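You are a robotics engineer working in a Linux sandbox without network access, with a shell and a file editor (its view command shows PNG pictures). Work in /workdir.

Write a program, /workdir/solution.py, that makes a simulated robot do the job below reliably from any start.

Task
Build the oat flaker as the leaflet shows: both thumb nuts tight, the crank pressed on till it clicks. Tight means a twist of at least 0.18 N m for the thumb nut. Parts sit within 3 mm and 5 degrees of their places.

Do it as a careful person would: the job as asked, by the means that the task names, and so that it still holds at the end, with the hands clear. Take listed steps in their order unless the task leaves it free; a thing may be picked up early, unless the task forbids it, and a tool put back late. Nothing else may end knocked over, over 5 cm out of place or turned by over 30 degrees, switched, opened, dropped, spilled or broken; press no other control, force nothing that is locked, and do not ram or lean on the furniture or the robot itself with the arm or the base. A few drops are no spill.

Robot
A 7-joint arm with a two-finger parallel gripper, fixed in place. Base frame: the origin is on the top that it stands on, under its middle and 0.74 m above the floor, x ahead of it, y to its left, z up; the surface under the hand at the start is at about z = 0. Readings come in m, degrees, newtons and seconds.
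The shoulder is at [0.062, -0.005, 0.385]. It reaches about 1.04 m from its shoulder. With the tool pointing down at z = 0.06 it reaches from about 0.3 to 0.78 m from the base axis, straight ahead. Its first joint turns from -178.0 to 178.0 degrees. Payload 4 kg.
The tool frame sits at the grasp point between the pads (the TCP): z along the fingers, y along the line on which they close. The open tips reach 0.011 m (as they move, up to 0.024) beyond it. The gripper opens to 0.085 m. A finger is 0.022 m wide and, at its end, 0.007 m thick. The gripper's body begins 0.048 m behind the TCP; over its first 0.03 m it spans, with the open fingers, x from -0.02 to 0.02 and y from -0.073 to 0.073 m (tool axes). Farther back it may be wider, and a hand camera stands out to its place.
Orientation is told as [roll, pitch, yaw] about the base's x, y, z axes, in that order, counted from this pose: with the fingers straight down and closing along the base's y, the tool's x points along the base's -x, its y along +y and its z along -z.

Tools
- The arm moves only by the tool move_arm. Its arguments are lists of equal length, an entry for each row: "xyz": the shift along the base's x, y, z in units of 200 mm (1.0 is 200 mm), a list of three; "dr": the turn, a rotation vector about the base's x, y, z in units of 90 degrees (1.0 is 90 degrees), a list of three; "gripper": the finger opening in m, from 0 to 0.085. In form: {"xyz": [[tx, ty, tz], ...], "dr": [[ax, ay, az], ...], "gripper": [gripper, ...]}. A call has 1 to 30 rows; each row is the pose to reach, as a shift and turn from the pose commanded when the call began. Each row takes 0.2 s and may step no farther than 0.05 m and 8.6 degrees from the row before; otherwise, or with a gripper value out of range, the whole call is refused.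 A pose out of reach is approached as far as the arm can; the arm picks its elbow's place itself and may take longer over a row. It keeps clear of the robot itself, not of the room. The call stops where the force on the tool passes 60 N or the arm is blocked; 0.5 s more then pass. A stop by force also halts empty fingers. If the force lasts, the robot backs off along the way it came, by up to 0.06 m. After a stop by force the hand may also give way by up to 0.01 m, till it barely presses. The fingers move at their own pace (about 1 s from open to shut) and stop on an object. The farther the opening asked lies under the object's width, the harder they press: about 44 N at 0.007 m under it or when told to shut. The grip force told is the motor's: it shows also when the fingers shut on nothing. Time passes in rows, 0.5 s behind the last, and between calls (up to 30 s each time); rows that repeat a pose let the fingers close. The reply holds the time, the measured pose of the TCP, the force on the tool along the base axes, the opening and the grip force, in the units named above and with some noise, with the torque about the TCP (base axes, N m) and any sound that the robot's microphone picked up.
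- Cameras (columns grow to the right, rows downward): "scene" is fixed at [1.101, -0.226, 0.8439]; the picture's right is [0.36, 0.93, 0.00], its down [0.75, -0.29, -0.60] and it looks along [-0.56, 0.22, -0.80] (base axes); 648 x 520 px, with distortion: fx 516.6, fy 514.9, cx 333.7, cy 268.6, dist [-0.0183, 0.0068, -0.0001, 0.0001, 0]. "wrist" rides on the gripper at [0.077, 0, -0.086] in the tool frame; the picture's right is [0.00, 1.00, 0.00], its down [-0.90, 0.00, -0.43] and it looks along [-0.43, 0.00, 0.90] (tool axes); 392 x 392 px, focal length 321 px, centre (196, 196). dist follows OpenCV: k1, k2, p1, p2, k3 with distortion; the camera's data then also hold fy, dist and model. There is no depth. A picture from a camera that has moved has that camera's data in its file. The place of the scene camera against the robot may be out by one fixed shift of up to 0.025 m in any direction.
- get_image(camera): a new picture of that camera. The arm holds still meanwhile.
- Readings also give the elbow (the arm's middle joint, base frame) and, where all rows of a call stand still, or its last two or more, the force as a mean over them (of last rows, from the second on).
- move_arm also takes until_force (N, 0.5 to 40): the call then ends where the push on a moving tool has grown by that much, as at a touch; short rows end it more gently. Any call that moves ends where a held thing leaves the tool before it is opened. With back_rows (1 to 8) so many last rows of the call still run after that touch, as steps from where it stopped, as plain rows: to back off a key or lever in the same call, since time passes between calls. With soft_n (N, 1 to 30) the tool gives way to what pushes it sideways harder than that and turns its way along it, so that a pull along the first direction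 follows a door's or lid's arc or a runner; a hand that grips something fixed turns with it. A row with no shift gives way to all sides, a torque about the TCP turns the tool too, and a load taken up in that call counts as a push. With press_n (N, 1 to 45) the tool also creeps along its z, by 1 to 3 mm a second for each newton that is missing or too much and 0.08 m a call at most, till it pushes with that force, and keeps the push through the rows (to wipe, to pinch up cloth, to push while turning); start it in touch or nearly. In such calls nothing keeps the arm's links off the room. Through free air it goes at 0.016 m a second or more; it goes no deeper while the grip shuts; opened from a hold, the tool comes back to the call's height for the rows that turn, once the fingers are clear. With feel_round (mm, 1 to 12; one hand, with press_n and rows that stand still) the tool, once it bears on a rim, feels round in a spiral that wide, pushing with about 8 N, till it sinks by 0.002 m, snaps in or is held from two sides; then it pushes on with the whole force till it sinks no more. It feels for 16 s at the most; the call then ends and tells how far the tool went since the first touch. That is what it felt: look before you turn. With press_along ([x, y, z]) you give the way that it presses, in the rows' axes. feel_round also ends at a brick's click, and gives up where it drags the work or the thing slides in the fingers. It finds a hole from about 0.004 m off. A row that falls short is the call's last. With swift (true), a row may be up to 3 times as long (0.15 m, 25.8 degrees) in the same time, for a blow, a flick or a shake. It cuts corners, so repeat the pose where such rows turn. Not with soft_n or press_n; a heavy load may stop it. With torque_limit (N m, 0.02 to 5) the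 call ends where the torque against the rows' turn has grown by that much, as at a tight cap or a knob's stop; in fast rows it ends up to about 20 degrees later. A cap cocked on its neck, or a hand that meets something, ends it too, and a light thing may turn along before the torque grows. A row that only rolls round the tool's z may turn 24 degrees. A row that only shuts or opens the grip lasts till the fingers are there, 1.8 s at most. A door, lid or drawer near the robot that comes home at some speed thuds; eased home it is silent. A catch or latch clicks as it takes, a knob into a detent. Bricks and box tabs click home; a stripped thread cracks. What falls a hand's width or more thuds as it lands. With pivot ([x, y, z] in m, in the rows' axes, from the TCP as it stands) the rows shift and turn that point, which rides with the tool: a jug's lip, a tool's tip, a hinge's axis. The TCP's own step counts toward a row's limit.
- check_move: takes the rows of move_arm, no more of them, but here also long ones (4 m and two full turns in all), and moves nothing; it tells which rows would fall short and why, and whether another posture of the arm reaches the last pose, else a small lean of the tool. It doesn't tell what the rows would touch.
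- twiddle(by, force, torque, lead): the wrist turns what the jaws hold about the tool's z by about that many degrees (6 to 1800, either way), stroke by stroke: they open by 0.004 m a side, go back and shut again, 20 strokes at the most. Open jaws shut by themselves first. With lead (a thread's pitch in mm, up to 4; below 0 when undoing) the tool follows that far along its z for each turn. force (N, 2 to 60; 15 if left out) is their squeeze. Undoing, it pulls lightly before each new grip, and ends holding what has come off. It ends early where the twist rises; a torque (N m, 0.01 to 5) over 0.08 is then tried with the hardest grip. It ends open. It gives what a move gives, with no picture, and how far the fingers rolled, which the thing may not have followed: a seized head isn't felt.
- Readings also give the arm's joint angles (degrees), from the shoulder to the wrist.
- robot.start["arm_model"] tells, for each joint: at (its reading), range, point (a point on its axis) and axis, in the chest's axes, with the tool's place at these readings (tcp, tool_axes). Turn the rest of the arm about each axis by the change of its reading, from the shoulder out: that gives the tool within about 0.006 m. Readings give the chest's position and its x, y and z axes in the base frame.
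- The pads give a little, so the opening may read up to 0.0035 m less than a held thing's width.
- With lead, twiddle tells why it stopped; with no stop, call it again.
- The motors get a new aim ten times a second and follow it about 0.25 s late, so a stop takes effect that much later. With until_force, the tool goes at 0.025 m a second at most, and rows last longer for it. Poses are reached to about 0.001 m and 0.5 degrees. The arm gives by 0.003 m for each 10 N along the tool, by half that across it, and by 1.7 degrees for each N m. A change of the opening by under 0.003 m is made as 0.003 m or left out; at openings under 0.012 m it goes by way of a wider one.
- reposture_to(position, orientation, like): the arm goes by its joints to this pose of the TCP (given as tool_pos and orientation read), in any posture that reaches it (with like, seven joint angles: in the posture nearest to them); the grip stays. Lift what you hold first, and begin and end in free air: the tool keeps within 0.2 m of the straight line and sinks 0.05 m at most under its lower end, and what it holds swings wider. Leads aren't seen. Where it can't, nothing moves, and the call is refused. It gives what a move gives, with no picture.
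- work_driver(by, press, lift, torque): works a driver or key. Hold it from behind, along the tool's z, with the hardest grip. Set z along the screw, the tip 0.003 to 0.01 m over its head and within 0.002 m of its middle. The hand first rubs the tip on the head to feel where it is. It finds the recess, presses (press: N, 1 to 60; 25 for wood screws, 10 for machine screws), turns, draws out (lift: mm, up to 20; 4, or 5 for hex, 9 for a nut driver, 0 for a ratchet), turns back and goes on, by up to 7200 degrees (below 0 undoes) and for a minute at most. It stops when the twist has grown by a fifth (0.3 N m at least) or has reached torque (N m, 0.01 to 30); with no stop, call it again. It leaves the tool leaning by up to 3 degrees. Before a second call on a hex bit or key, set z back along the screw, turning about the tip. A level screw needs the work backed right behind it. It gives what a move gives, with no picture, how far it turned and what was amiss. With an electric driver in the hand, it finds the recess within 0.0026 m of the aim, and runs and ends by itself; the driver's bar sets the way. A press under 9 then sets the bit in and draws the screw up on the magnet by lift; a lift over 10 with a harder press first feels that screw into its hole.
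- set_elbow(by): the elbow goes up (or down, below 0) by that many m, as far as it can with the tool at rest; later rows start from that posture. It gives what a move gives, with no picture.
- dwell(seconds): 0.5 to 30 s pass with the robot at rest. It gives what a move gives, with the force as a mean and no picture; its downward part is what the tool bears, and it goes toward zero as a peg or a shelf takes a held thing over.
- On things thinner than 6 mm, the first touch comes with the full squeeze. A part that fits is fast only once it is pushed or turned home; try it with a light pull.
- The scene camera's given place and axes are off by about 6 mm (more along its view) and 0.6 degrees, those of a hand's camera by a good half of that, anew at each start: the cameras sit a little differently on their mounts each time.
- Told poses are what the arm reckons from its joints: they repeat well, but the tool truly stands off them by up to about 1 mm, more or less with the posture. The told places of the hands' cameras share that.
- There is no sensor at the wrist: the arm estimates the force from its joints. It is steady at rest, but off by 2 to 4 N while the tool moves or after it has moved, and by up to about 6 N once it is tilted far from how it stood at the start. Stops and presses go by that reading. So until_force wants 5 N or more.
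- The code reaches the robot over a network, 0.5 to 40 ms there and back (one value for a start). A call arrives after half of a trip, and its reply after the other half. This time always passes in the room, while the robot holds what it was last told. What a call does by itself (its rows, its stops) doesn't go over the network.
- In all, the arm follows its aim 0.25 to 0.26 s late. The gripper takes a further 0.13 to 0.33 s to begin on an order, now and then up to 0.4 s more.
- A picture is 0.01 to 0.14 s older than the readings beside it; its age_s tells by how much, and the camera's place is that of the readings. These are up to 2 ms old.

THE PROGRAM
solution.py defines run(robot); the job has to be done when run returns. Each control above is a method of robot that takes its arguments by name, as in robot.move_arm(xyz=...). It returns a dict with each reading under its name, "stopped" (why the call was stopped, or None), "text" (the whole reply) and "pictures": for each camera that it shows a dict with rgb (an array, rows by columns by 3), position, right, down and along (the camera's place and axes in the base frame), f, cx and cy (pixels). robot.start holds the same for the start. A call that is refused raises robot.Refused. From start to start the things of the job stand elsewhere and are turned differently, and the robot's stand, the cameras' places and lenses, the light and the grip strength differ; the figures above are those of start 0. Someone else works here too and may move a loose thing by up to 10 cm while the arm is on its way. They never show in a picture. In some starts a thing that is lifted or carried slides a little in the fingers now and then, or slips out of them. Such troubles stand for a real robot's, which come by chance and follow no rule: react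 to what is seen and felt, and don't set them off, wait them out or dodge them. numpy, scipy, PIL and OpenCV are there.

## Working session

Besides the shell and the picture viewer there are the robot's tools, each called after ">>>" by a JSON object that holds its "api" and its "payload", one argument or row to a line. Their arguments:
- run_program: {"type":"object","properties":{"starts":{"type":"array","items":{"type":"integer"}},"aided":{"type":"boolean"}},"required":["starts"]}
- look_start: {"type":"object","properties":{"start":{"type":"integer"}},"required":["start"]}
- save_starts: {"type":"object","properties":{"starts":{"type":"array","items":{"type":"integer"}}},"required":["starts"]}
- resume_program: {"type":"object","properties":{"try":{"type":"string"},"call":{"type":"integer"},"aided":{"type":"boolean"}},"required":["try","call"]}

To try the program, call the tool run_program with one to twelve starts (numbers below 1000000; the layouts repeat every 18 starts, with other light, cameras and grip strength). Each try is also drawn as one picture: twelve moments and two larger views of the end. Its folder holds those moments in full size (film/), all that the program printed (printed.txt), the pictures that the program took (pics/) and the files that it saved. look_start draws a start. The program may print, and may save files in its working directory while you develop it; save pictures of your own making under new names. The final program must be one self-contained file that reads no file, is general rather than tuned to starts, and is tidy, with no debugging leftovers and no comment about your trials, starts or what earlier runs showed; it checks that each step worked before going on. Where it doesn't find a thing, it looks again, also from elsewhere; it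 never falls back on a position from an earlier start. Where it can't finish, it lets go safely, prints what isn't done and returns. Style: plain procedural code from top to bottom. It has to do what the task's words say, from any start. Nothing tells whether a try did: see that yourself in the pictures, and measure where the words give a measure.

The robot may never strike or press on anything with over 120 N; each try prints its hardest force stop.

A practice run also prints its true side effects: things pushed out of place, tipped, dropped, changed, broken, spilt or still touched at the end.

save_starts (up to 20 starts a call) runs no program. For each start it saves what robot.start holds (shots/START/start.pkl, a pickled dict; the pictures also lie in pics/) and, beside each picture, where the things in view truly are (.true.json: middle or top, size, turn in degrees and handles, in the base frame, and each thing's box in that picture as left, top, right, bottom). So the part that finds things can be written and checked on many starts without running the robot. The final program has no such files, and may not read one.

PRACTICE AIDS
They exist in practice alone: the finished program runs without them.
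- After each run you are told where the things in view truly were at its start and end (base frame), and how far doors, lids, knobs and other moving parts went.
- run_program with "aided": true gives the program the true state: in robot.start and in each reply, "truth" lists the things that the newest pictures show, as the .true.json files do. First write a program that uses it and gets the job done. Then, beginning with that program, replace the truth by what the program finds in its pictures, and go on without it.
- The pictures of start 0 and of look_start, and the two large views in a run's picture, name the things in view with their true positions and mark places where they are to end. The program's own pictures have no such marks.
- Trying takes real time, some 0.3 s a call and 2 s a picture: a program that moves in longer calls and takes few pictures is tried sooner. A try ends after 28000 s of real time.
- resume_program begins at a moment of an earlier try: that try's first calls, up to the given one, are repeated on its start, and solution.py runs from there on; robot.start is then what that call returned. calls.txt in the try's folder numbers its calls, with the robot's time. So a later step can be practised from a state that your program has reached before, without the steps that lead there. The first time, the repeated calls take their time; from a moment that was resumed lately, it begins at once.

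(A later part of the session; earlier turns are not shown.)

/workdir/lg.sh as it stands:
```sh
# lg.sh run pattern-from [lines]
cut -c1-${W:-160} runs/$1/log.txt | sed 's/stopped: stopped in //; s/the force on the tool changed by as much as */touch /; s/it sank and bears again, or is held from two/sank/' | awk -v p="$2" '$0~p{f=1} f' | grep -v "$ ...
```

>>> {"api": "run_program", "payload": {
  "starts": [0,1,2,3,5,6,7,8,10,11,13,16],
  "aided": true
}}

```text
start 0: the program ran to its end; ended at 1327 s after 515 calls; force stops 0; side effects: none; picture: runs/025_start0/film.png
truly, at the start (base frame, m): flaker frame middle [0.548, -0.018, 0.076], turned 135.0 degrees; flake scoop middle [0.826, -0.291, 0.032], turned 135.0 degrees; bearing bar middle [0.588, 0.127, 0.008], turned -133.0 degrees; keeper bar middle [0.733, -0.327, 0.02], turned -158.0 degrees; bearing bar middle [0.461, 0.096, 0.025], turned -20.0 degrees; keeper bar middle [0.735, -0.063, 0.019], turned 124.0 degrees; drive roller middle [0.343, 0.185, 0.029], turned 45.0 degrees; idle roller middle [0.741, -0.213, 0.029], turned 45.0 degrees; bridge plate middle [0.622, -0.205, 0.026], turned 135.0 degrees; hopper middle [0.365, -0.081, 0.031], turned 18.0 degrees; hopper lid middle [0.311, 0.048, 0.03], turned 131.0 degrees; thumb nut middle [0.631, 0.049, 0.01], turned -113.0 degrees; thumb nut middle [0.415, 0.03, 0.021], turned -144.0 degrees; crank handle middle [0.232, 0.192, 0.024], turned -135.0 degrees
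truly, at the end (base frame, m): flaker frame middle [0.548, -0.017, 0.076], turned 135.0 degrees; flake scoop middle [0.559, -0.007, 0.048], turned 135.0 degrees; bearing bar middle [0.578, -0.047, 0.095], turned -45.0 degrees; keeper bar middle [0.518, 0.013, 0.112], turned -45.0 degrees; bearing bar middle [0.518, 0.013, 0.095], turned -45.0 degrees; keeper bar middle [0.578, -0.047, 0.112], turned 135.0 degrees; drive roller middle [0.55, 0.003, 0.101], turned 45.0 degrees; idle roller middle [0.538, -0.029, 0.101], turned 45.0 degrees; bridge plate middle [0.547, -0.018, 0.122], turned 135.0 degrees; hopper middle [0.548, -0.017, 0.151], turned -81.0 degrees; hopper lid middle [0.548, -0.017, 0.193], turned 123.0 degrees; thumb nut middle [0.577, -0.047, 0.133], turned 155.0 degrees; thumb nut middle [0.518, 0.012, 0.133], turned -178.0 degrees; crank handle middle [0.494, 0.056, 0.076], turned -135.0 degrees; flaker board middle [0.531, -0.035, 0.011], turned 135.0 degrees; flaker leaflet middle [0.345, -0.248, 0.133], turned 132.0 degrees
The oat flaker is built.

start 1: the program ran to its end; ended at 1179 s after 468 calls; force stops 0; side effects: none; picture: runs/025_start1/film.png
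truly, at the start (base frame, m): flaker frame middle [0.475, 0.085, 0.076], turned 44.0 degrees; flake scoop middle [0.199, -0.19, 0.032], turned 44.0 degrees; bearing bar middle [0.425, -0.071, 0.025], turned -132.0 degrees; keeper bar middle [0.42, 0.204, 0.02], turned -137.0 degrees; bearing bar middle [0.634, 0.094, 0.022], turned -165.0 degrees; keeper bar middle [0.716, 0.247, 0.02], turned -28.0 degrees; drive roller middle [0.679, 0.288, 0.029], turned -46.0 degrees; idle roller middle [0.277, -0.106, 0.029], turned -46.0 degrees; bridge plate middle [0.287, 0.013, 0.026], turned 44.0 degrees; hopper middle [0.473, 0.284, 0.047], turned 147.0 degrees; hopper lid middle [0.587, 0.349, 0.03], turned -143.0 degrees; thumb nut middle [0.316, -0.157, 0.021], turned -35.0 degrees; thumb nut middle [0.551, 0.255, 0.021], turned 166.0 degrees; crank handle middle [0.688, 0.399, 0.024], turned 134.0 degrees; flaker leaflet middle [0.288, 0.312, 0.133], turned 46.0 degrees
truly, at the end (base frame, m): flaker frame middle [0.475, 0.085, 0.076], turned 44.0 degrees; flake scoop middle [0.485, 0.077, 0.048], turned 45.0 degrees; bearing bar middle [0.445, 0.057, 0.095], turned -136.0 degrees; keeper bar middle [0.445, 0.056, 0.112], turned -137.0 degrees; bearing bar middle [0.505, 0.116, 0.095], turned -136.0 degrees; keeper bar middle [0.506, 0.115, 0.112], turned -136.0 degrees; drive roller middle [0.495, 0.084, 0.101], turned -45.0 degrees; idle roller middle [0.465, 0.098, 0.101], turned -46.0 degrees; bridge plate middle [0.475, 0.086, 0.122], turned 44.0 degrees; hopper middle [0.476, 0.086, 0.151], turned 132.0 degrees; hopper lid middle [0.476, 0.086, 0.193], turned -156.0 degrees; thumb nut middle [0.505, 0.115, 0.133], turned 0.0 degrees; thumb nut middle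 [0.445, 0.056, 0.133], turned 154.0 degrees; crank handle middle [0.55, 0.138, 0.076], turned 136.0 degrees; flaker board middle [0.458, 0.103, 0.011], turned 44.0 degrees; flaker leaflet middle [0.288, 0.312, 0.133], turned 46.0 degrees
The oat flaker is built.

start 2: the program ran to its end; ended at 1672 s after 672 calls; force stops 0; side effects: none; picture: runs/025_start2/film.png
truly, at the start (base frame, m): flaker frame middle [0.597, -0.042, 0.075], turned -108.0 degrees; flake scoop middle [0.809, -0.39, 0.032], turned 99.0 degrees; bearing bar middle [0.473, -0.159, 0.025], turned -176.0 degrees; keeper bar middle [0.522, -0.244, 0.02], turned -27.0 degrees; bearing bar middle [0.399, -0.059, 0.025], turned 41.0 degrees; keeper bar middle [0.463, 0.085, 0.02], turned 147.0 degrees; drive roller middle [0.336, 0.103, 0.029], turned 45.0 degrees; idle roller middle [0.734, -0.295, 0.029], turned 45.0 degrees; bridge plate middle [0.615, -0.287, 0.026], turned 135.0 degrees; hopper middle [0.378, -0.122, 0.047], turned 59.0 degrees; hopper lid middle [0.254, 0.02, 0.03], turned -152.0 degrees; thumb nut middle [0.695, -0.424, 0.021], turned 99.0 degrees; thumb nut middle [0.378, 0.143, 0.021], turned -160.0 degrees; crank handle middle [0.225, 0.111, 0.024], turned -135.0 degrees; flaker board middle [0.523, -0.117, 0.011], turned 135.0 degrees
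truly, at the end (base frame, m): flaker frame middle [0.594, -0.059, 0.074], turned -111.0 degrees; flake scoop middle [0.58, -0.055, 0.047], turned -111.0 degrees; bearing bar middle [0.611, -0.019, 0.092], turned -111.0 degrees; keeper bar middle [0.611, -0.018, 0.108], turned 69.0 degrees; bearing bar middle [0.581, -0.097, 0.096], turned 69.0 degrees; keeper bar middle [0.582, -0.096, 0.112], turned 69.0 degrees; drive roller middle [0.578, -0.063, 0.1], turned 161.0 degrees; idle roller middle [0.611, -0.064, 0.099], turned -41.0 degrees; bridge plate middle [0.596, -0.057, 0.12], turned -111.0 degrees; hopper middle [0.597, -0.056, 0.15], turned 80.0 degrees; hopper lid middle [0.598, -0.055, 0.191], turned 167.0 degrees; thumb nut middle [0.582, -0.096, 0.133], turned 61.0 degrees; thumb nut middle [0.612, -0.017, 0.129], turned 153.0 degrees; crank handle middle [0.549, -0.136, 0.079], turned -160.0 degrees; flaker board middle [0.514, -0.141, 0.011], turned 135.0 degrees; flaker leaflet middle [0.317, -0.284, 0.133], turned 135.0 degrees
The oat flaker is built.

start 3: the program ran to its end; ended at 1414 s after 550 calls; force stops 0; side effects: none; picture: runs/025_start3/film.png
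truly, at the start (base frame, m): flaker frame middle [0.447, 0.354, 0.076], turned 166.0 degrees; flake scoop middle [0.428, -0.04, 0.032], turned 90.0 degrees; bearing bar middle [0.455, 0.225, 0.025], turned 90.0 degrees; keeper bar middle [0.313, -0.007, 0.02], turned -39.0 degrees; bearing bar middle [0.548, 0.188, 0.008], turned 176.0 degrees; keeper bar middle [0.344, 0.519, 0.02], turned -170.0 degrees; drive roller middle [0.423, 0.638, 0.029], turned 0.0 degrees; idle roller middle [0.423, 0.075, 0.029], turned 0.0 degrees; bridge plate middle [0.345, 0.165, 0.026], turned 90.0 degrees; hopper middle [0.311, 0.347, 0.047], turned 64.0 degrees; hopper lid middle [0.493, 0.674, 0.03], turned -179.0 degrees; thumb nut middle [0.413, 0.188, 0.021], turned 15.0 degrees; thumb nut middle [0.265, 0.559, 0.013], turned -91.0 degrees; crank handle middle [0.35, 0.721, 0.024], turned 180.0 degrees; flaker board middle [0.4, 0.35, 0.011], turned 90.0 degrees
truly, at the end (base frame, m): flaker frame middle [0.447, 0.353, 0.076], turned 165.0 degrees; flake scoop middle [0.45, 0.367, 0.048], turned 165.0 degrees; bearing bar middle [0.406, 0.363, 0.095], turned 165.0 degrees; keeper bar middle [0.487, 0.341, 0.112], turned -15.0 degrees; bearing bar middle [0.487, 0.342, 0.095], turned 165.0 degrees; keeper bar middle [0.406, 0.364, 0.112], turned 165.0 degrees; drive roller middle [0.438, 0.371, 0.101], turned 75.0 degrees; idle roller middle [0.442, 0.338, 0.101], turned -105.0 degrees; bridge plate middle [0.447, 0.352, 0.122], turned -15.0 degrees; hopper middle [0.446, 0.352, 0.151], turned 49.0 degrees; hopper lid middle [0.445, 0.353, 0.193], turned 168.0 degrees; thumb nut middle [0.407, 0.364, 0.133], turned 26.0 degrees; thumb nut middle [0.488, 0.342, 0.133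], turned 19.0 degrees; crank handle middle [0.363, 0.389, 0.076], turned -105.0 degrees; flaker board middle [0.4, 0.35, 0.011], turned 90.0 degrees; flaker leaflet middle [0.127, 0.353, 0.133], turned 94.0 degrees
The oat flaker is built.

start 5: the program ran to its end; ended at 803 s after 394 calls; force stops 0; side effects: none; picture: runs/025_start5/film.png
truly, at the start (base frame, m): flaker frame middle [0.389, 0.298, 0.076], turned -23.0 degrees; flake scoop middle [0.428, -0.09, 0.032], turned 90.0 degrees; bearing bar middle [0.509, 0.002, 0.025], turned 79.0 degrees; keeper bar middle [0.529, 0.134, 0.018], turned -123.0 degrees; bearing bar middle [0.532, 0.553, 0.022], turned 91.0 degrees; keeper bar middle [0.397, 0.749, 0.008], turned 4.0 degrees; drive roller middle [0.423, 0.588, 0.029], turned 0.0 degrees; idle roller middle [0.423, 0.025, 0.029], turned 0.0 degrees; bridge plate middle [0.345, 0.115, 0.026], turned 90.0 degrees; hopper middle [0.299, 0.443, 0.047], turned 98.0 degrees; hopper lid middle [0.3, 0.59, 0.03], turned -77.0 degrees; thumb nut middle [0.333, -0.072, 0.021], turned -47.0 degrees; thumb nut middle [0.265, 0.523, 0.013], turned -94.0 degrees; crank handle middle [0.35, 0.671, 0.024], turned 180.0 degrees; flaker board middle [0.4, 0.3, 0.011], turned 90.0 degrees; flaker leaflet middle [0.132, 0.373, 0.133], turned 95.0 degrees
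truly, at the end (base frame, m): flaker frame middle [0.389, 0.298, 0.076], turned -23.0 degrees; flake scoop middle [0.382, 0.286, 0.048], turned -23.0 degrees; bearing bar middle [0.427, 0.282, 0.096], turned 157.0 degrees; keeper bar middle [0.35, 0.315, 0.112], turned -23.0 degrees; bearing bar middle [0.35, 0.315, 0.096], turned 157.0 degrees; keeper bar middle [0.354, 0.813, 0.006], turned -97.0 degrees; drive roller middle [0.395, 0.28, 0.101], turned -113.0 degrees; idle roller middle [0.394, 0.314, 0.101], turned -113.0 degrees; bridge plate middle [0.343, 0.104, 0.026], turned 89.0 degrees; hopper middle [0.299, 0.443, 0.047], turned 98.0 degrees; hopper lid middle [0.3, 0.59, 0.03], turned -77.0 degrees; thumb nut middle [0.333, -0.072, 0.021], turned -47.0 degrees; thumb nut middle [0.265, 0.523, 0.013], turned -94.0 degrees; crank handle middle [0.35, 0.672, 0.024], turned 180.0 degrees; flaker leaflet middle [0.132, 0.373, 0.133], turned 95.0 degrees
Stopped: dev: TooMany(). Not fitted: keeper 2, bridge, nut 1, nut 2, hopper, lid, crank

start 6: the program ran to its end; ended at 1467 s after 635 calls; force stops 0; side effects: none; picture: runs/025_start6/film.png
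truly, at the start (base frame, m): flaker frame middle [0.487, -0.405, 0.075], turned -91.0 degrees; flake scoop middle [0.06, -0.328, 0.032], turned 0.0 degrees; bearing bar middle [0.327, -0.389, 0.025], turned -131.0 degrees; keeper bar middle [0.148, -0.219, 0.02], turned 120.0 degrees; bearing bar middle [0.643, -0.357, 0.025], turned -176.0 degrees; keeper bar middle [0.746, -0.424, 0.019], turned -20.0 degrees; drive roller middle [0.738, -0.323, 0.029], turned -90.0 degrees; idle roller middle [0.175, -0.323, 0.029], turned -90.0 degrees; bridge plate middle [0.265, -0.245, 0.026], turned 0.0 degrees; hopper middle [0.495, -0.182, 0.047], turned 167.0 degrees; hopper lid middle [0.704, -0.201, 0.03], turned 142.0 degrees; thumb nut middle [0.079, -0.437, 0.013], turned -177.0 degrees; thumb nut middle [0.607, -0.189, 0.021], turned 10.0 degrees; crank handle middle [0.822, -0.25, 0.024], turned 90.0 degrees; flaker board middle [0.45, -0.3, 0.011], turned 0.0 degrees
truly, at the end (base frame, m): flaker frame middle [0.481, -0.377, 0.075], turned -96.0 degrees; flake scoop middle [0.466, -0.377, 0.047], turned -96.0 degrees; bearing bar middle [0.476, -0.42, 0.093], turned -96.0 degrees; keeper bar middle [0.477, -0.421, 0.11], turned -96.0 degrees; bearing bar middle [0.485, -0.336, 0.095], turned -96.0 degrees; keeper bar middle [0.486, -0.336, 0.112], turned 84.0 degrees; drive roller middle [0.464, -0.39, 0.1], turned 174.0 degrees; idle roller middle [0.497, -0.379, 0.1], turned 166.0 degrees; bridge plate middle [0.481, -0.378, 0.121], turned -96.0 degrees; hopper middle [0.48, -0.379, 0.15], turned 131.0 degrees; hopper lid middle [0.48, -0.381, 0.192], turned 116.0 degrees; thumb nut middle [0.485, -0.337, 0.133], turned 57.0 degrees; thumb nut middle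 [0.477, -0.42, 0.131], turned -22.0 degrees; crank handle middle [0.456, -0.466, 0.073], turned 60.0 degrees; flaker board middle [0.45, -0.299, 0.011], turned 0.0 degrees
The oat flaker is built.

start 7: the program ran to its end; ended at 1475 s after 585 calls; force stops 0; side effects: none; picture: runs/025_start7/film.png
truly, at the start (base frame, m): flaker frame middle [0.48, 0.313, 0.076], turned -29.0 degrees; flake scoop middle [0.428, -0.04, 0.032], turned 90.0 degrees; bearing bar middle [0.304, 0.296, 0.025], turned -134.0 degrees; keeper bar middle [0.506, 0.13, 0.02], turned -20.0 degrees; bearing bar middle [0.285, 0.454, 0.025], turned -86.0 degrees; keeper bar middle [0.455, 0.527, 0.02], turned 90.0 degrees; drive roller middle [0.423, 0.638, 0.029], turned 0.0 degrees; idle roller middle [0.423, 0.075, 0.029], turned 0.0 degrees; bridge plate middle [0.345, 0.165, 0.026], turned 90.0 degrees; hopper middle [0.281, 0.561, 0.047], turned -69.0 degrees; hopper lid middle [0.514, 0.675, 0.03], turned 150.0 degrees; thumb nut middle [0.534, -0.02, 0.013], turned -86.0 degrees; thumb nut middle [0.336, 0.64, 0.021], turned 85.0 degrees; crank handle middle [0.35, 0.721, 0.024], turned 180.0 degrees; flaker leaflet middle [0.119, 0.375, 0.133], turned 90.0 degrees; flaker board middle [0.4, 0.35, 0.011], turned 90.0 degrees
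truly, at the end (base frame, m): flaker frame middle [0.48, 0.313, 0.076], turned -29.0 degrees; flake scoop middle [0.475, 0.3, 0.048], turned -29.0 degrees; bearing bar middle [0.443, 0.334, 0.095], turned 151.0 degrees; keeper bar middle [0.517, 0.293, 0.112], turned 151.0 degrees; bearing bar middle [0.517, 0.293, 0.095], turned -28.0 degrees; keeper bar middle [0.443, 0.334, 0.112], turned 150.0 degrees; drive roller middle [0.484, 0.294, 0.101], turned 61.0 degrees; idle roller middle [0.487, 0.328, 0.101], turned -119.0 degrees; bridge plate middle [0.48, 0.313, 0.122], turned -29.0 degrees; hopper middle [0.48, 0.313, 0.151], turned -100.0 degrees; hopper lid middle [0.48, 0.313, 0.193], turned 125.0 degrees; thumb nut middle [0.444, 0.334, 0.133], turned -52.0 degrees; thumb nut middle [0.517, 0.293, 0.133], turned 33.0 degrees; crank handle middle [0.551, 0.255, 0.076], turned -119.0 degrees; flaker board middle [0.4, 0.35, 0.011], turned 90.0 degrees
The oat flaker is built.

start 8: the program ran to its end; ended at 1455 s after 577 calls; force stops 0; side effects: none; picture: runs/025_start8/film.png
truly, at the start (base frame, m): flaker frame middle [0.452, 0.083, 0.076], turned -172.0 degrees; flake scoop middle [0.208, -0.193, 0.032], turned 44.0 degrees; bearing bar middle [0.161, -0.089, 0.025], turned 89.0 degrees; keeper bar middle [0.402, -0.073, 0.02], turned -159.0 degrees; bearing bar middle [0.564, 0.192, 0.025], turned 43.0 degrees; keeper bar middle [0.633, 0.184, 0.02], turned 44.0 degrees; drive roller middle [0.69, 0.284, 0.029], turned -46.0 degrees; idle roller middle [0.286, -0.108, 0.029], turned -46.0 degrees; bridge plate middle [0.297, 0.01, 0.026], turned 44.0 degrees; hopper middle [0.519, 0.302, 0.047], turned 112.0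 degrees; hopper lid middle [0.576, 0.39, 0.025], turned -87.0 degrees; thumb nut middle [0.354, -0.174, 0.021], turned 120.0 degrees; thumb nut middle [0.792, 0.265, 0.021], turned 149.0 degrees; crank handle middle [0.699, 0.394, 0.024], turned 134.0 degrees; flaker leaflet middle [0.267, 0.305, 0.133], turned 45.0 degrees
truly, at the end (base frame, m): flaker frame middle [0.452, 0.084, 0.076], turned -173.0 degrees; flake scoop middle [0.45, 0.098, 0.048], turned -173.0 degrees; bearing bar middle [0.494, 0.089, 0.095], turned -173.0 degrees; keeper bar middle [0.494, 0.089, 0.112], turned 7.0 degrees; bearing bar middle [0.41, 0.079, 0.095], turned -173.0 degrees; keeper bar middle [0.41, 0.079, 0.112], turned -173.0 degrees; drive roller middle [0.437, 0.097, 0.101], turned -83.0 degrees; idle roller middle [0.455, 0.069, 0.101], turned -83.0 degrees; bridge plate middle [0.452, 0.085, 0.122], turned 7.0 degrees; hopper middle [0.452, 0.084, 0.151], turned 85.0 degrees; hopper lid middle [0.452, 0.083, 0.193], turned -175.0 degrees; thumb nut middle [0.494, 0.089, 0.133], turned 136.0 degrees; thumb nut middle [0.411, 0.079, 0.133], turned 2.0 degrees; crank handle middle [0.36, 0.091, 0.076], turned 97.0 degrees; flaker leaflet middle [0.267, 0.305, 0.133], turned 45.0 degrees; flaker board middle [0.468, 0.1, 0.011], turned 44.0 degrees
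The oat flaker is built.

start 10: the program ran to its end; ended at 646 s after 339 calls; force stops 0; side effects: none; picture: runs/025_start10/film.png
truly, at the start (base frame, m): flaker frame middle [0.538, -0.084, 0.076], turned 134.0 degrees; flake scoop middle [0.811, -0.363, 0.032], turned 134.0 degrees; bearing bar middle [0.444, -0.179, 0.025], turned 121.0 degrees; keeper bar middle [0.682, -0.191, 0.02], turned 134.0 degrees; bearing bar middle [0.375, 0.21, 0.025], turned 80.0 degrees; keeper bar middle [0.332, -0.01, 0.02], turned -35.0 degrees; drive roller middle [0.337, 0.122, 0.029], turned 44.0 degrees; idle roller middle [0.727, -0.284, 0.029], turned 44.0 degrees; bridge plate middle [0.609, -0.273, 0.026], turned 134.0 degrees; hopper middle [0.401, -0.132, 0.047], turned -144.0 degrees; hopper lid middle [0.271, 0.053, 0.03], turned 167.0 degrees; thumb nut middle [0.597, -0.012, 0.021], turned -70.0 degrees; thumb nut middle [0.552, 0.062, 0.013], turned 137.0 degrees; crank handle middle [0.226, 0.131, 0.024], turned -136.0 degrees; flaker board middle [0.52, -0.102, 0.011], turned 134.0 degrees; flaker leaflet middle [0.348, -0.319, 0.133], turned 136.0 degrees
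truly, at the end (base frame, m): flaker frame middle [0.538, -0.084, 0.076], turned 134.0 degrees; flake scoop middle [0.55, -0.075, 0.048], turned 133.0 degrees; bearing bar middle [0.567, -0.115, 0.096], turned -46.0 degrees; keeper bar middle [0.509, -0.054, 0.112], turned 134.0 degrees; bearing bar middle [0.508, -0.054, 0.096], turned -46.0 degrees; keeper bar middle [0.332, -0.01, 0.02], turned -35.0 degrees; drive roller middle [0.541, -0.065, 0.101], turned 45.0 degrees; idle roller middle [0.526, -0.095, 0.101], turned 44.0 degrees; bridge plate middle [0.609, -0.273, 0.026], turned 134.0 degrees; hopper middle [0.408, -0.091, 0.047], turned -144.0 degrees; hopper lid middle [0.271, 0.053, 0.03], turned 167.0 degrees; thumb nut middle [0.597, -0.012, 0.021], turned -70.0 degrees; thumb nut middle [0.552, 0.062, 0.013], turned 137.0 degrees; crank handle middle [0.226, 0.131, 0.024], turned -136.0 degrees; flaker leaflet middle [0.348, -0.319, 0.133], turned 136.0 degrees; flaker board middle [0.52, -0.102, 0.011], turned 134.0 degrees
Stopped: dev: Stuck('the keeper was not found'). Not fitted: keeper 1, keeper 2, bridge, nut 1, nut 2, hopper, lid, crank

start 11: the program ran to its end; ended at 1349 s after 528 calls; force stops 0; side effects: none; picture: runs/025_start11/film.png
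truly, at the start (base frame, m): flaker frame middle [0.584, 0.023, 0.076], turned -60.0 degrees; flake scoop middle [0.823, -0.288, 0.032], turned 135.0 degrees; bearing bar middle [0.8, -0.156, 0.025], turned 149.0 degrees; keeper bar middle [0.717, -0.324, 0.02], turned -115.0 degrees; bearing bar middle [0.436, 0.096, 0.025], turned 36.0 degrees; keeper bar middle [0.361, -0.017, 0.02], turned -41.0 degrees; drive roller middle [0.339, 0.187, 0.029], turned 45.0 degrees; idle roller middle [0.738, -0.211, 0.029], turned 45.0 degrees; bridge plate middle [0.619, -0.203, 0.026], turned 135.0 degrees; hopper middle [0.499, -0.143, 0.047], turned 101.0 degrees; hopper lid middle [0.274, 0.033, 0.025], turned 29.0 degrees; thumb nut middle [0.867, -0.181, 0.013], turned -53.0 degrees; thumb nut middle [0.35, 0.251, 0.021], turned 8.0 degrees; crank handle middle [0.228, 0.194, 0.024], turned -135.0 degrees; flaker board middle [0.527, -0.033, 0.011], turned 135.0 degrees; flaker leaflet middle [0.322, -0.221, 0.133], turned 135.0 degrees
truly, at the end (base frame, m): flaker frame middle [0.583, 0.023, 0.076], turned -61.0 degrees; flake scoop middle [0.571, 0.016, 0.048], turned -62.0 degrees; bearing bar middle [0.604, -0.014, 0.095], turned 120.0 degrees; keeper bar middle [0.604, -0.014, 0.112], turned -61.0 degrees; bearing bar middle [0.563, 0.06, 0.095], turned 119.0 degrees; keeper bar middle [0.563, 0.061, 0.112], turned -61.0 degrees; drive roller middle [0.576, 0.005, 0.101], turned -150.0 degrees; idle roller middle [0.598, 0.029, 0.101], turned 29.0 degrees; bridge plate middle [0.583, 0.023, 0.122], turned 119.0 degrees; hopper middle [0.582, 0.023, 0.151], turned 124.0 degrees; hopper lid middle [0.581, 0.022, 0.193], turned -24.0 degrees; thumb nut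 middle [0.563, 0.06, 0.133], turned -101.0 degrees; thumb nut middle [0.604, -0.014, 0.133], turned -45.0 degrees; crank handle middle [0.613, -0.063, 0.076], turned -152.0 degrees; flaker board middle [0.527, -0.033, 0.011], turned 135.0 degrees; flaker leaflet middle [0.322, -0.221, 0.133], turned 135.0 degrees
The oat flaker is built.

start 13: the program ran to its end; ended at 1514 s after 602 calls; force stops 0; side effects: none; picture: runs/025_start13/film.png
truly, at the start (base frame, m): flaker frame middle [0.569, 0.002, 0.076], turned 146.0 degrees; flake scoop middle [0.826, -0.291, 0.032], turned 135.0 degrees; bearing bar middle [0.526, -0.188, 0.025], turned -144.0 degrees; keeper bar middle [0.629, -0.317, 0.006], turned -134.0 degrees; bearing bar middle [0.464, 0.096, 0.025], turned -50.0 degrees; keeper bar middle [0.274, 0.083, 0.02], turned -85.0 degrees; drive roller middle [0.343, 0.185, 0.029], turned 45.0 degrees; idle roller middle [0.741, -0.213, 0.029], turned 45.0 degrees; bridge plate middle [0.622, -0.205, 0.026], turned 135.0 degrees; hopper middle [0.398, 0.022, 0.047], turned -53.0 degrees; hopper lid middle [0.44, -0.092, 0.03], turned -32.0 degrees; thumb nut middle [0.82, -0.14, 0.01], turned 20.0 degrees; thumb nut middle [0.417, 0.271, 0.013], turned 133.0 degrees; crank handle middle [0.232, 0.192, 0.024], turned -135.0 degrees; flaker leaflet middle [0.34, -0.246, 0.133], turned 138.0 degrees
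truly, at the end (base frame, m): flaker frame middle [0.569, 0.003, 0.076], turned 146.0 degrees; flake scoop middle [0.577, 0.015, 0.048], turned 146.0 degrees; bearing bar middle [0.605, -0.021, 0.095], turned -35.0 degrees; keeper bar middle [0.604, -0.021, 0.112], turned -34.0 degrees; bearing bar middle [0.534, 0.027, 0.095], turned -35.0 degrees; keeper bar middle [0.535, 0.026, 0.112], turned 146.0 degrees; drive roller middle [0.567, 0.024, 0.101], turned 56.0 degrees; bridge plate middle [0.569, 0.002, 0.122], turned 145.0 degrees; hopper middle [0.569, 0.003, 0.151], turned -65.0 degrees; hopper lid middle [0.569, 0.003, 0.193], turned -31.0 degrees; thumb nut middle [0.604, -0.021, 0.133], turned -13.0 degrees; thumb nut middle [0.535, 0.026, 0.133], turned 53.0 degrees; crank handle middle [0.504, 0.068, 0.076], turned 54.0 degrees; flaker board middle [0.53, -0.035, 0.011], turned 135.0 degrees; flaker leaflet middle [0.34, -0.246, 0.133], turned 138.0 degrees
The oat flaker is built.

start 16: the program ran to its end; ended at 1478 s after 660 calls; force stops 0; side effects: none; picture: runs/025_start16/film.png
truly, at the start (base frame, m): flaker frame middle [0.431, 0.393, 0.075], turned 100.0 degrees; flake scoop middle [0.834, 0.32, 0.032], turned 179.0 degrees; bearing bar middle [0.644, 0.409, 0.025], turned 93.0 degrees; keeper bar middle [0.758, 0.179, 0.02], turned -158.0 degrees; bearing bar middle [0.32, 0.353, 0.025], turned 179.0 degrees; keeper bar middle [0.408, 0.186, 0.02], turned -139.0 degrees; drive roller middle [0.156, 0.323, 0.029], turned 89.0 degrees; idle roller middle [0.719, 0.316, 0.029], turned 89.0 degrees; bridge plate middle [0.628, 0.239, 0.026], turned 179.0 degrees; hopper middle [0.271, 0.217, 0.047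], turned 16.0 degrees; hopper lid middle [0.188, 0.262, 0.03], turned 1.0 degrees; thumb nut middle [0.863, 0.444, 0.007], turned -73.0 degrees; thumb nut middle [0.044, 0.341, 0.021], turned -35.0 degrees; crank handle middle [0.072, 0.251, 0.024], turned -91.0 degrees; flaker board middle [0.444, 0.296, 0.011], turned 179.0 degrees; flaker leaflet middle [0.45, 0.02, 0.133], turned 180.0 degrees
truly, at the end (base frame, m): flaker frame middle [0.429, 0.395, 0.075], turned 97.0 degrees; flake scoop middle [0.444, 0.397, 0.047], turned 97.0 degrees; bearing bar middle [0.424, 0.438, 0.093], turned 97.0 degrees; keeper bar middle [0.423, 0.439, 0.109], turned 97.0 degrees; bearing bar middle [0.434, 0.355, 0.095], turned 97.0 degrees; keeper bar middle [0.435, 0.355, 0.112], turned -83.0 degrees; drive roller middle [0.443, 0.413, 0.099], turned -3.0 degrees; idle roller middle [0.413, 0.396, 0.1], turned -2.0 degrees; bridge plate middle [0.43, 0.397, 0.12], turned -83.0 degrees; hopper middle [0.272, 0.213, 0.047], turned 16.0 degrees; hopper lid middle [0.188, 0.258, 0.03], turned 1.0 degrees; thumb nut middle [0.424, 0.439, 0.13], turned 23.0 degrees; thumb nut middle [0.434, 0.355, 0.133], turned -107.0 degrees; crank handle middle [0.073, 0.248, 0.024], turned -91.0 degrees
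Stopped: dev: Stuck('the nut was not found'). Not fitted: nut 2, hopper, lid, crank
```

```bash
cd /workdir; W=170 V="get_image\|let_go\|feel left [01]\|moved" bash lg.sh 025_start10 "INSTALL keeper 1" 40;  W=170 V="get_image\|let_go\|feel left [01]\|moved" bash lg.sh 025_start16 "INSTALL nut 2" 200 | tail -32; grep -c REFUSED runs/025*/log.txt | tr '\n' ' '
```

```text
464s #242 INSTALL keeper 1
470s #246    recognise keeper 1 q=0.99 ('[683.2 -190.8 19.9]', 'up [0.0 -0.0 10.0]')
470s #246   locate keeper 1 True turn[-1.5 1.1 -179.9] shift[-0.2 -0.6 -0.3] ERR[0.2 0.2 -0.1] tilt 0/0
470s #246   plan keeper 1 cost 6.9 x1 w16 G[0.0 0.0 32.7] dir[0.0 0.0 -10.0] tilts 0,0 open 30 7s
490s #254    grip q=0.74 turn[-0.0 -0.0 0.0] shift[-1.8 0.2 -0.0] ERR[0.6 -0.1 0.3] tilt 0/0
490s #254   take keeper 1 True w 0.016 F 34.2
493s #257    grip q=0.74 turn[0.0 0.0 0.0] shift[-0.1 0.1 -0.0] ERR[1.1 -0.2 0.0] tilt 0/1
493s #257    frame True turn[-0.0 0.0 -0.1] shift[-0.9 -1.4 0.0] ERR[1.6 1.3 -0.3] tilt 0/0
496s #260    grip q=0.73 turn[0.0 0.0 0.1] shift[-0.0 0.1 -0.0] ERR[0.7 -0.2 0.0] tilt 0/1
496s #260    frame True turn[-0.0 -0.0 0.1] shift[1.1 1.0 -0.0] ERR[0.6 0.2 -0.3] tilt 0/0
498s #263    move_arm row 4: touch F [-0.8, -1.4, 0.9] w 0.016 {}
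499s #263    feel left 29.1 F [-0.8 -1.4 0.9]
499s #264    move_arm row 3: the held thing left the tool; the commanded  F [1.0, -1.1, -0.4] w 0.0 {'the tool went since the first touch': [-0.0042, 
503s #265    move_arm row 5: touch F [0.1, -0.9, 0.7] w 0.0 {}
505s #265   bring_to_seat False
506s #266   put_aside None
511s #270    frame True turn[-0.0 0.0 -0.4] shift[-0.1 -0.0 0.0] ERR[0.5 0.2 -0.5] tilt 0/0
511s #270   locate_frame None
521s #276    recognise keeper 1 q=0.23 ('[412.0 -109.6 20.0]', 'up [-0.0 -0.0 10.0]')
521s #276    recognise keeper 1 q=0.00 
521s #276    recognise keeper 1 q=0.00 
521s #276    recognise keeper 1 q=0.22 ('[391.2 -96.1 20.0]', 'up [-0.0 0.0 10.0]')
521s #276    recognise keeper 1 q=0.00 
521s #276    recognise keeper 1 q=0.24 ('[538.5 -11.6 64.8]', 'up [0.3 -9.8 -1.8]')
547s #290    recognise keeper 1 q=0.14 ('[415.4 -110.0 20.0]', 'up [0.0 -0.0 10.0]')
547s #290    recognise keeper 1 q=0.00 
547s #290    recognise keeper 1 q=0.18 ('[408.2 -109.5 20.0]', 'up [0.0 0.0 10.0]')
547s #290    recognise keeper 1 q=0.00 
547s #290    recognise keeper 1 q=0.00 
547s #290    recognise keeper 1 q=0.31 ('[576.8 -45.1 22.4]', 'up [-9.9 -0.5 0.9]')
579s #305    recognise keeper 1 q=0.16 ('[408.0 -114.6 20.0]', 'up [-0.0 0.0 10.0]')
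579s #305    recognise keeper 1 q=0.15 ('[390.2 -112.5 20.0]', 'up [-0.0 0.0 10.0]')
579s #305    recognise keeper 1 q=0.41 ('[931.8 -467.7 48.0]', 'up [0.0 -10.0 0.0]')
579s #305    recognise keeper 1 q=0.33 ('[870.2 -551.3 48.0]', 'up [-0.0 -10.0 0.0]')
579s #305    recognise keeper 1 q=0.27 ('[1058.6 -347.6 48.0]', 'up [0.0 -10.0 -0.0]')
579s #305    recognise keeper 1 q=0.25 ('[1104.7 -278.1 5.9]', 'up [-0.0 0.0 10.0]')
604s #319    recognise keeper 1 q=0.50 ('[1044.7 -321.1 5.6]', 'up [0.0 -0.0 10.0]')
604s #319    recognise keeper 1 q=0.00 
604s #319    recognise keeper 1 q=0.21 ('[422.3 -87.8 62.0]', 'up [-0.0 -10.0 0.0]')
604s #319    recognise keeper 1 q=0.47 ('[1055.9 -370.6 5.9]', 'up [0.0 -0.0 10.0]')
1093s #508   bring_to_seat True
1093s #509    twiddle {'by': 360, 'force': 15, 'torque': 0.24, 'lead': 1.25} None {'fingers rolled': 360.0, 'strokes': 3} w 0.0384 tq [-0.11, -0.16, -0.2]
1117s #512    twiddle {'by': 720, 'force': 15, 'torque': 0.24, 'lead': 1.25} None {'fingers rolled': 720.0, 'strokes': 5} w 0.0384 tq [0.19, -0.14, -0.06]
1179s #515    twiddle {'by': 720, 'force': 15, 'torque': 0.24, 'lead': 1.25} None {'fingers rolled': 720.0, 'strokes': 5} w 0.0384 tq [0.13, -0.2, -0.2]
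1240s #518    twiddle {'by': 720, 'force': 15, 'torque': 0.24, 'lead': 1.25} the twist at the wrist rose to the torque asked for {'fingers rolled': 342.0, 'strokes': 4} w
1284s #521    twiddle {'by': 40, 'force': 15, 'torque': 0.34, 'lead': 1.25} None {'fingers rolled': 40.0, 'strokes': 1} w 0.0384 tq [0.07, 0.01, -0.17]
1290s #522    twiddle {'by': 40, 'force': 15, 'torque': 0.26, 'lead': 1.25} the grip shut on nothing {'fingers rolled': 21.0, 'strokes': 1} w 0.0 tq [0.02, -0.09, -0.25]
1322s #524    twiddle {'by': 40, 'force': 15, 'torque': 0.21, 'lead': 1.25} the jaws are shut, and hold nothing {'fingers rolled': 0.0, 'strokes': 0} w 0.0 tq [0.01, -0.0
1328s #526   screw_down False
1333s #530    recognise nut 2 q=0.65 ('[424.5 439.0 132.6]', 'up [-1.7 4.1 8.9]')
1333s #530    recognise nut 2 q=0.00 
1333s #530    recognise nut 2 q=0.00 
1333s #530    way round margin 0.21 views 2 turned 1 up [-1.9 4.1 8.9]
1345s #534    recognise nut 2 q=0.36 ('[423.4 439.7 130.1]', 'up [-1.9 2.3 9.5]')
1345s #534    recognise nut 2 q=0.31 ('[346.7 276.7 26.8]', 'up [-10.0 0.0 0.0]')
1345s #534    recognise nut 2 q=0.00 
1357s #540    recognise nut 2 q=0.26 ('[312.6 367.0 20.9]', 'up [0.0 0.0 -10.0]')
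1357s #540    recognise nut 2 q=0.25 ('[330.5 532.7 12.8]', 'up [-10.0 -0.0 -0.0]')
1357s #540    recognise nut 2 q=0.25 ('[330.6 532.7 12.8]', 'up [-10.0 -0.0 0.0]')
1384s #558    recognise nut 2 q=0.62 ('[357.1 494.5 12.8]', 'up [10.0 -0.0 0.0]')
1384s #558    recognise nut 2 q=0.05 ('[371.9 389.9 20.9]', 'up [-0.0 0.0 10.0]')
1392s #563    recognise nut 2 q=0.15 ('[359.1 461.9 56.7]', 'up [5.1 5.9 -6.2]')
1392s #563    recognise nut 2 q=0.00 
1424s #586    recognise nut 2 q=0.28 ('[339.9 541.2 12.8]', 'up [-10.0 0.0 -0.0]')
1448s #603    recognise nut 2 q=0.16 ('[949.0 214.3 12.8]', 'up [-10.0 0.0 -0.0]')
1448s #603    recognise nut 2 q=0.13 ('[941.1 346.8 12.8]', 'up [10.0 0.0 0.0]')
1448s #603    recognise nut 2 q=0.13 ('[955.1 156.0 12.8]', 'up [-10.0 -0.0 0.0]')
1448s #603    recognise nut 2 q=0.30 ('[317.2 474.2 12.8]', 'up [-10.0 0.0 -0.0]')
1448s #603    recognise nut 2 q=0.00 
1448s #603    recognise nut 2 q=0.11 ('[908.9 441.0 12.8]', 'up [-10.0 0.0 -0.0]')
1475s #618   locate nut 2 False  
1475s #618 FAILED nut 2 Stuck('the nut was not found')
runs/025_start0/log.txt:1 runs/025_start1/log.txt:0 runs/025_start10/log.txt:0 runs/025_start11/log.txt:0 runs/025_start13/log.txt:0 runs/025_start16/log.txt:41 runs/025_start2/log.txt:0 runs/025_start3/log.txt:0 runs/025_start5/log.txt:0 runs/025_start6/log.txt:4 runs/025_start7/log.txt:0 runs/025_start8/log.txt:0 
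```

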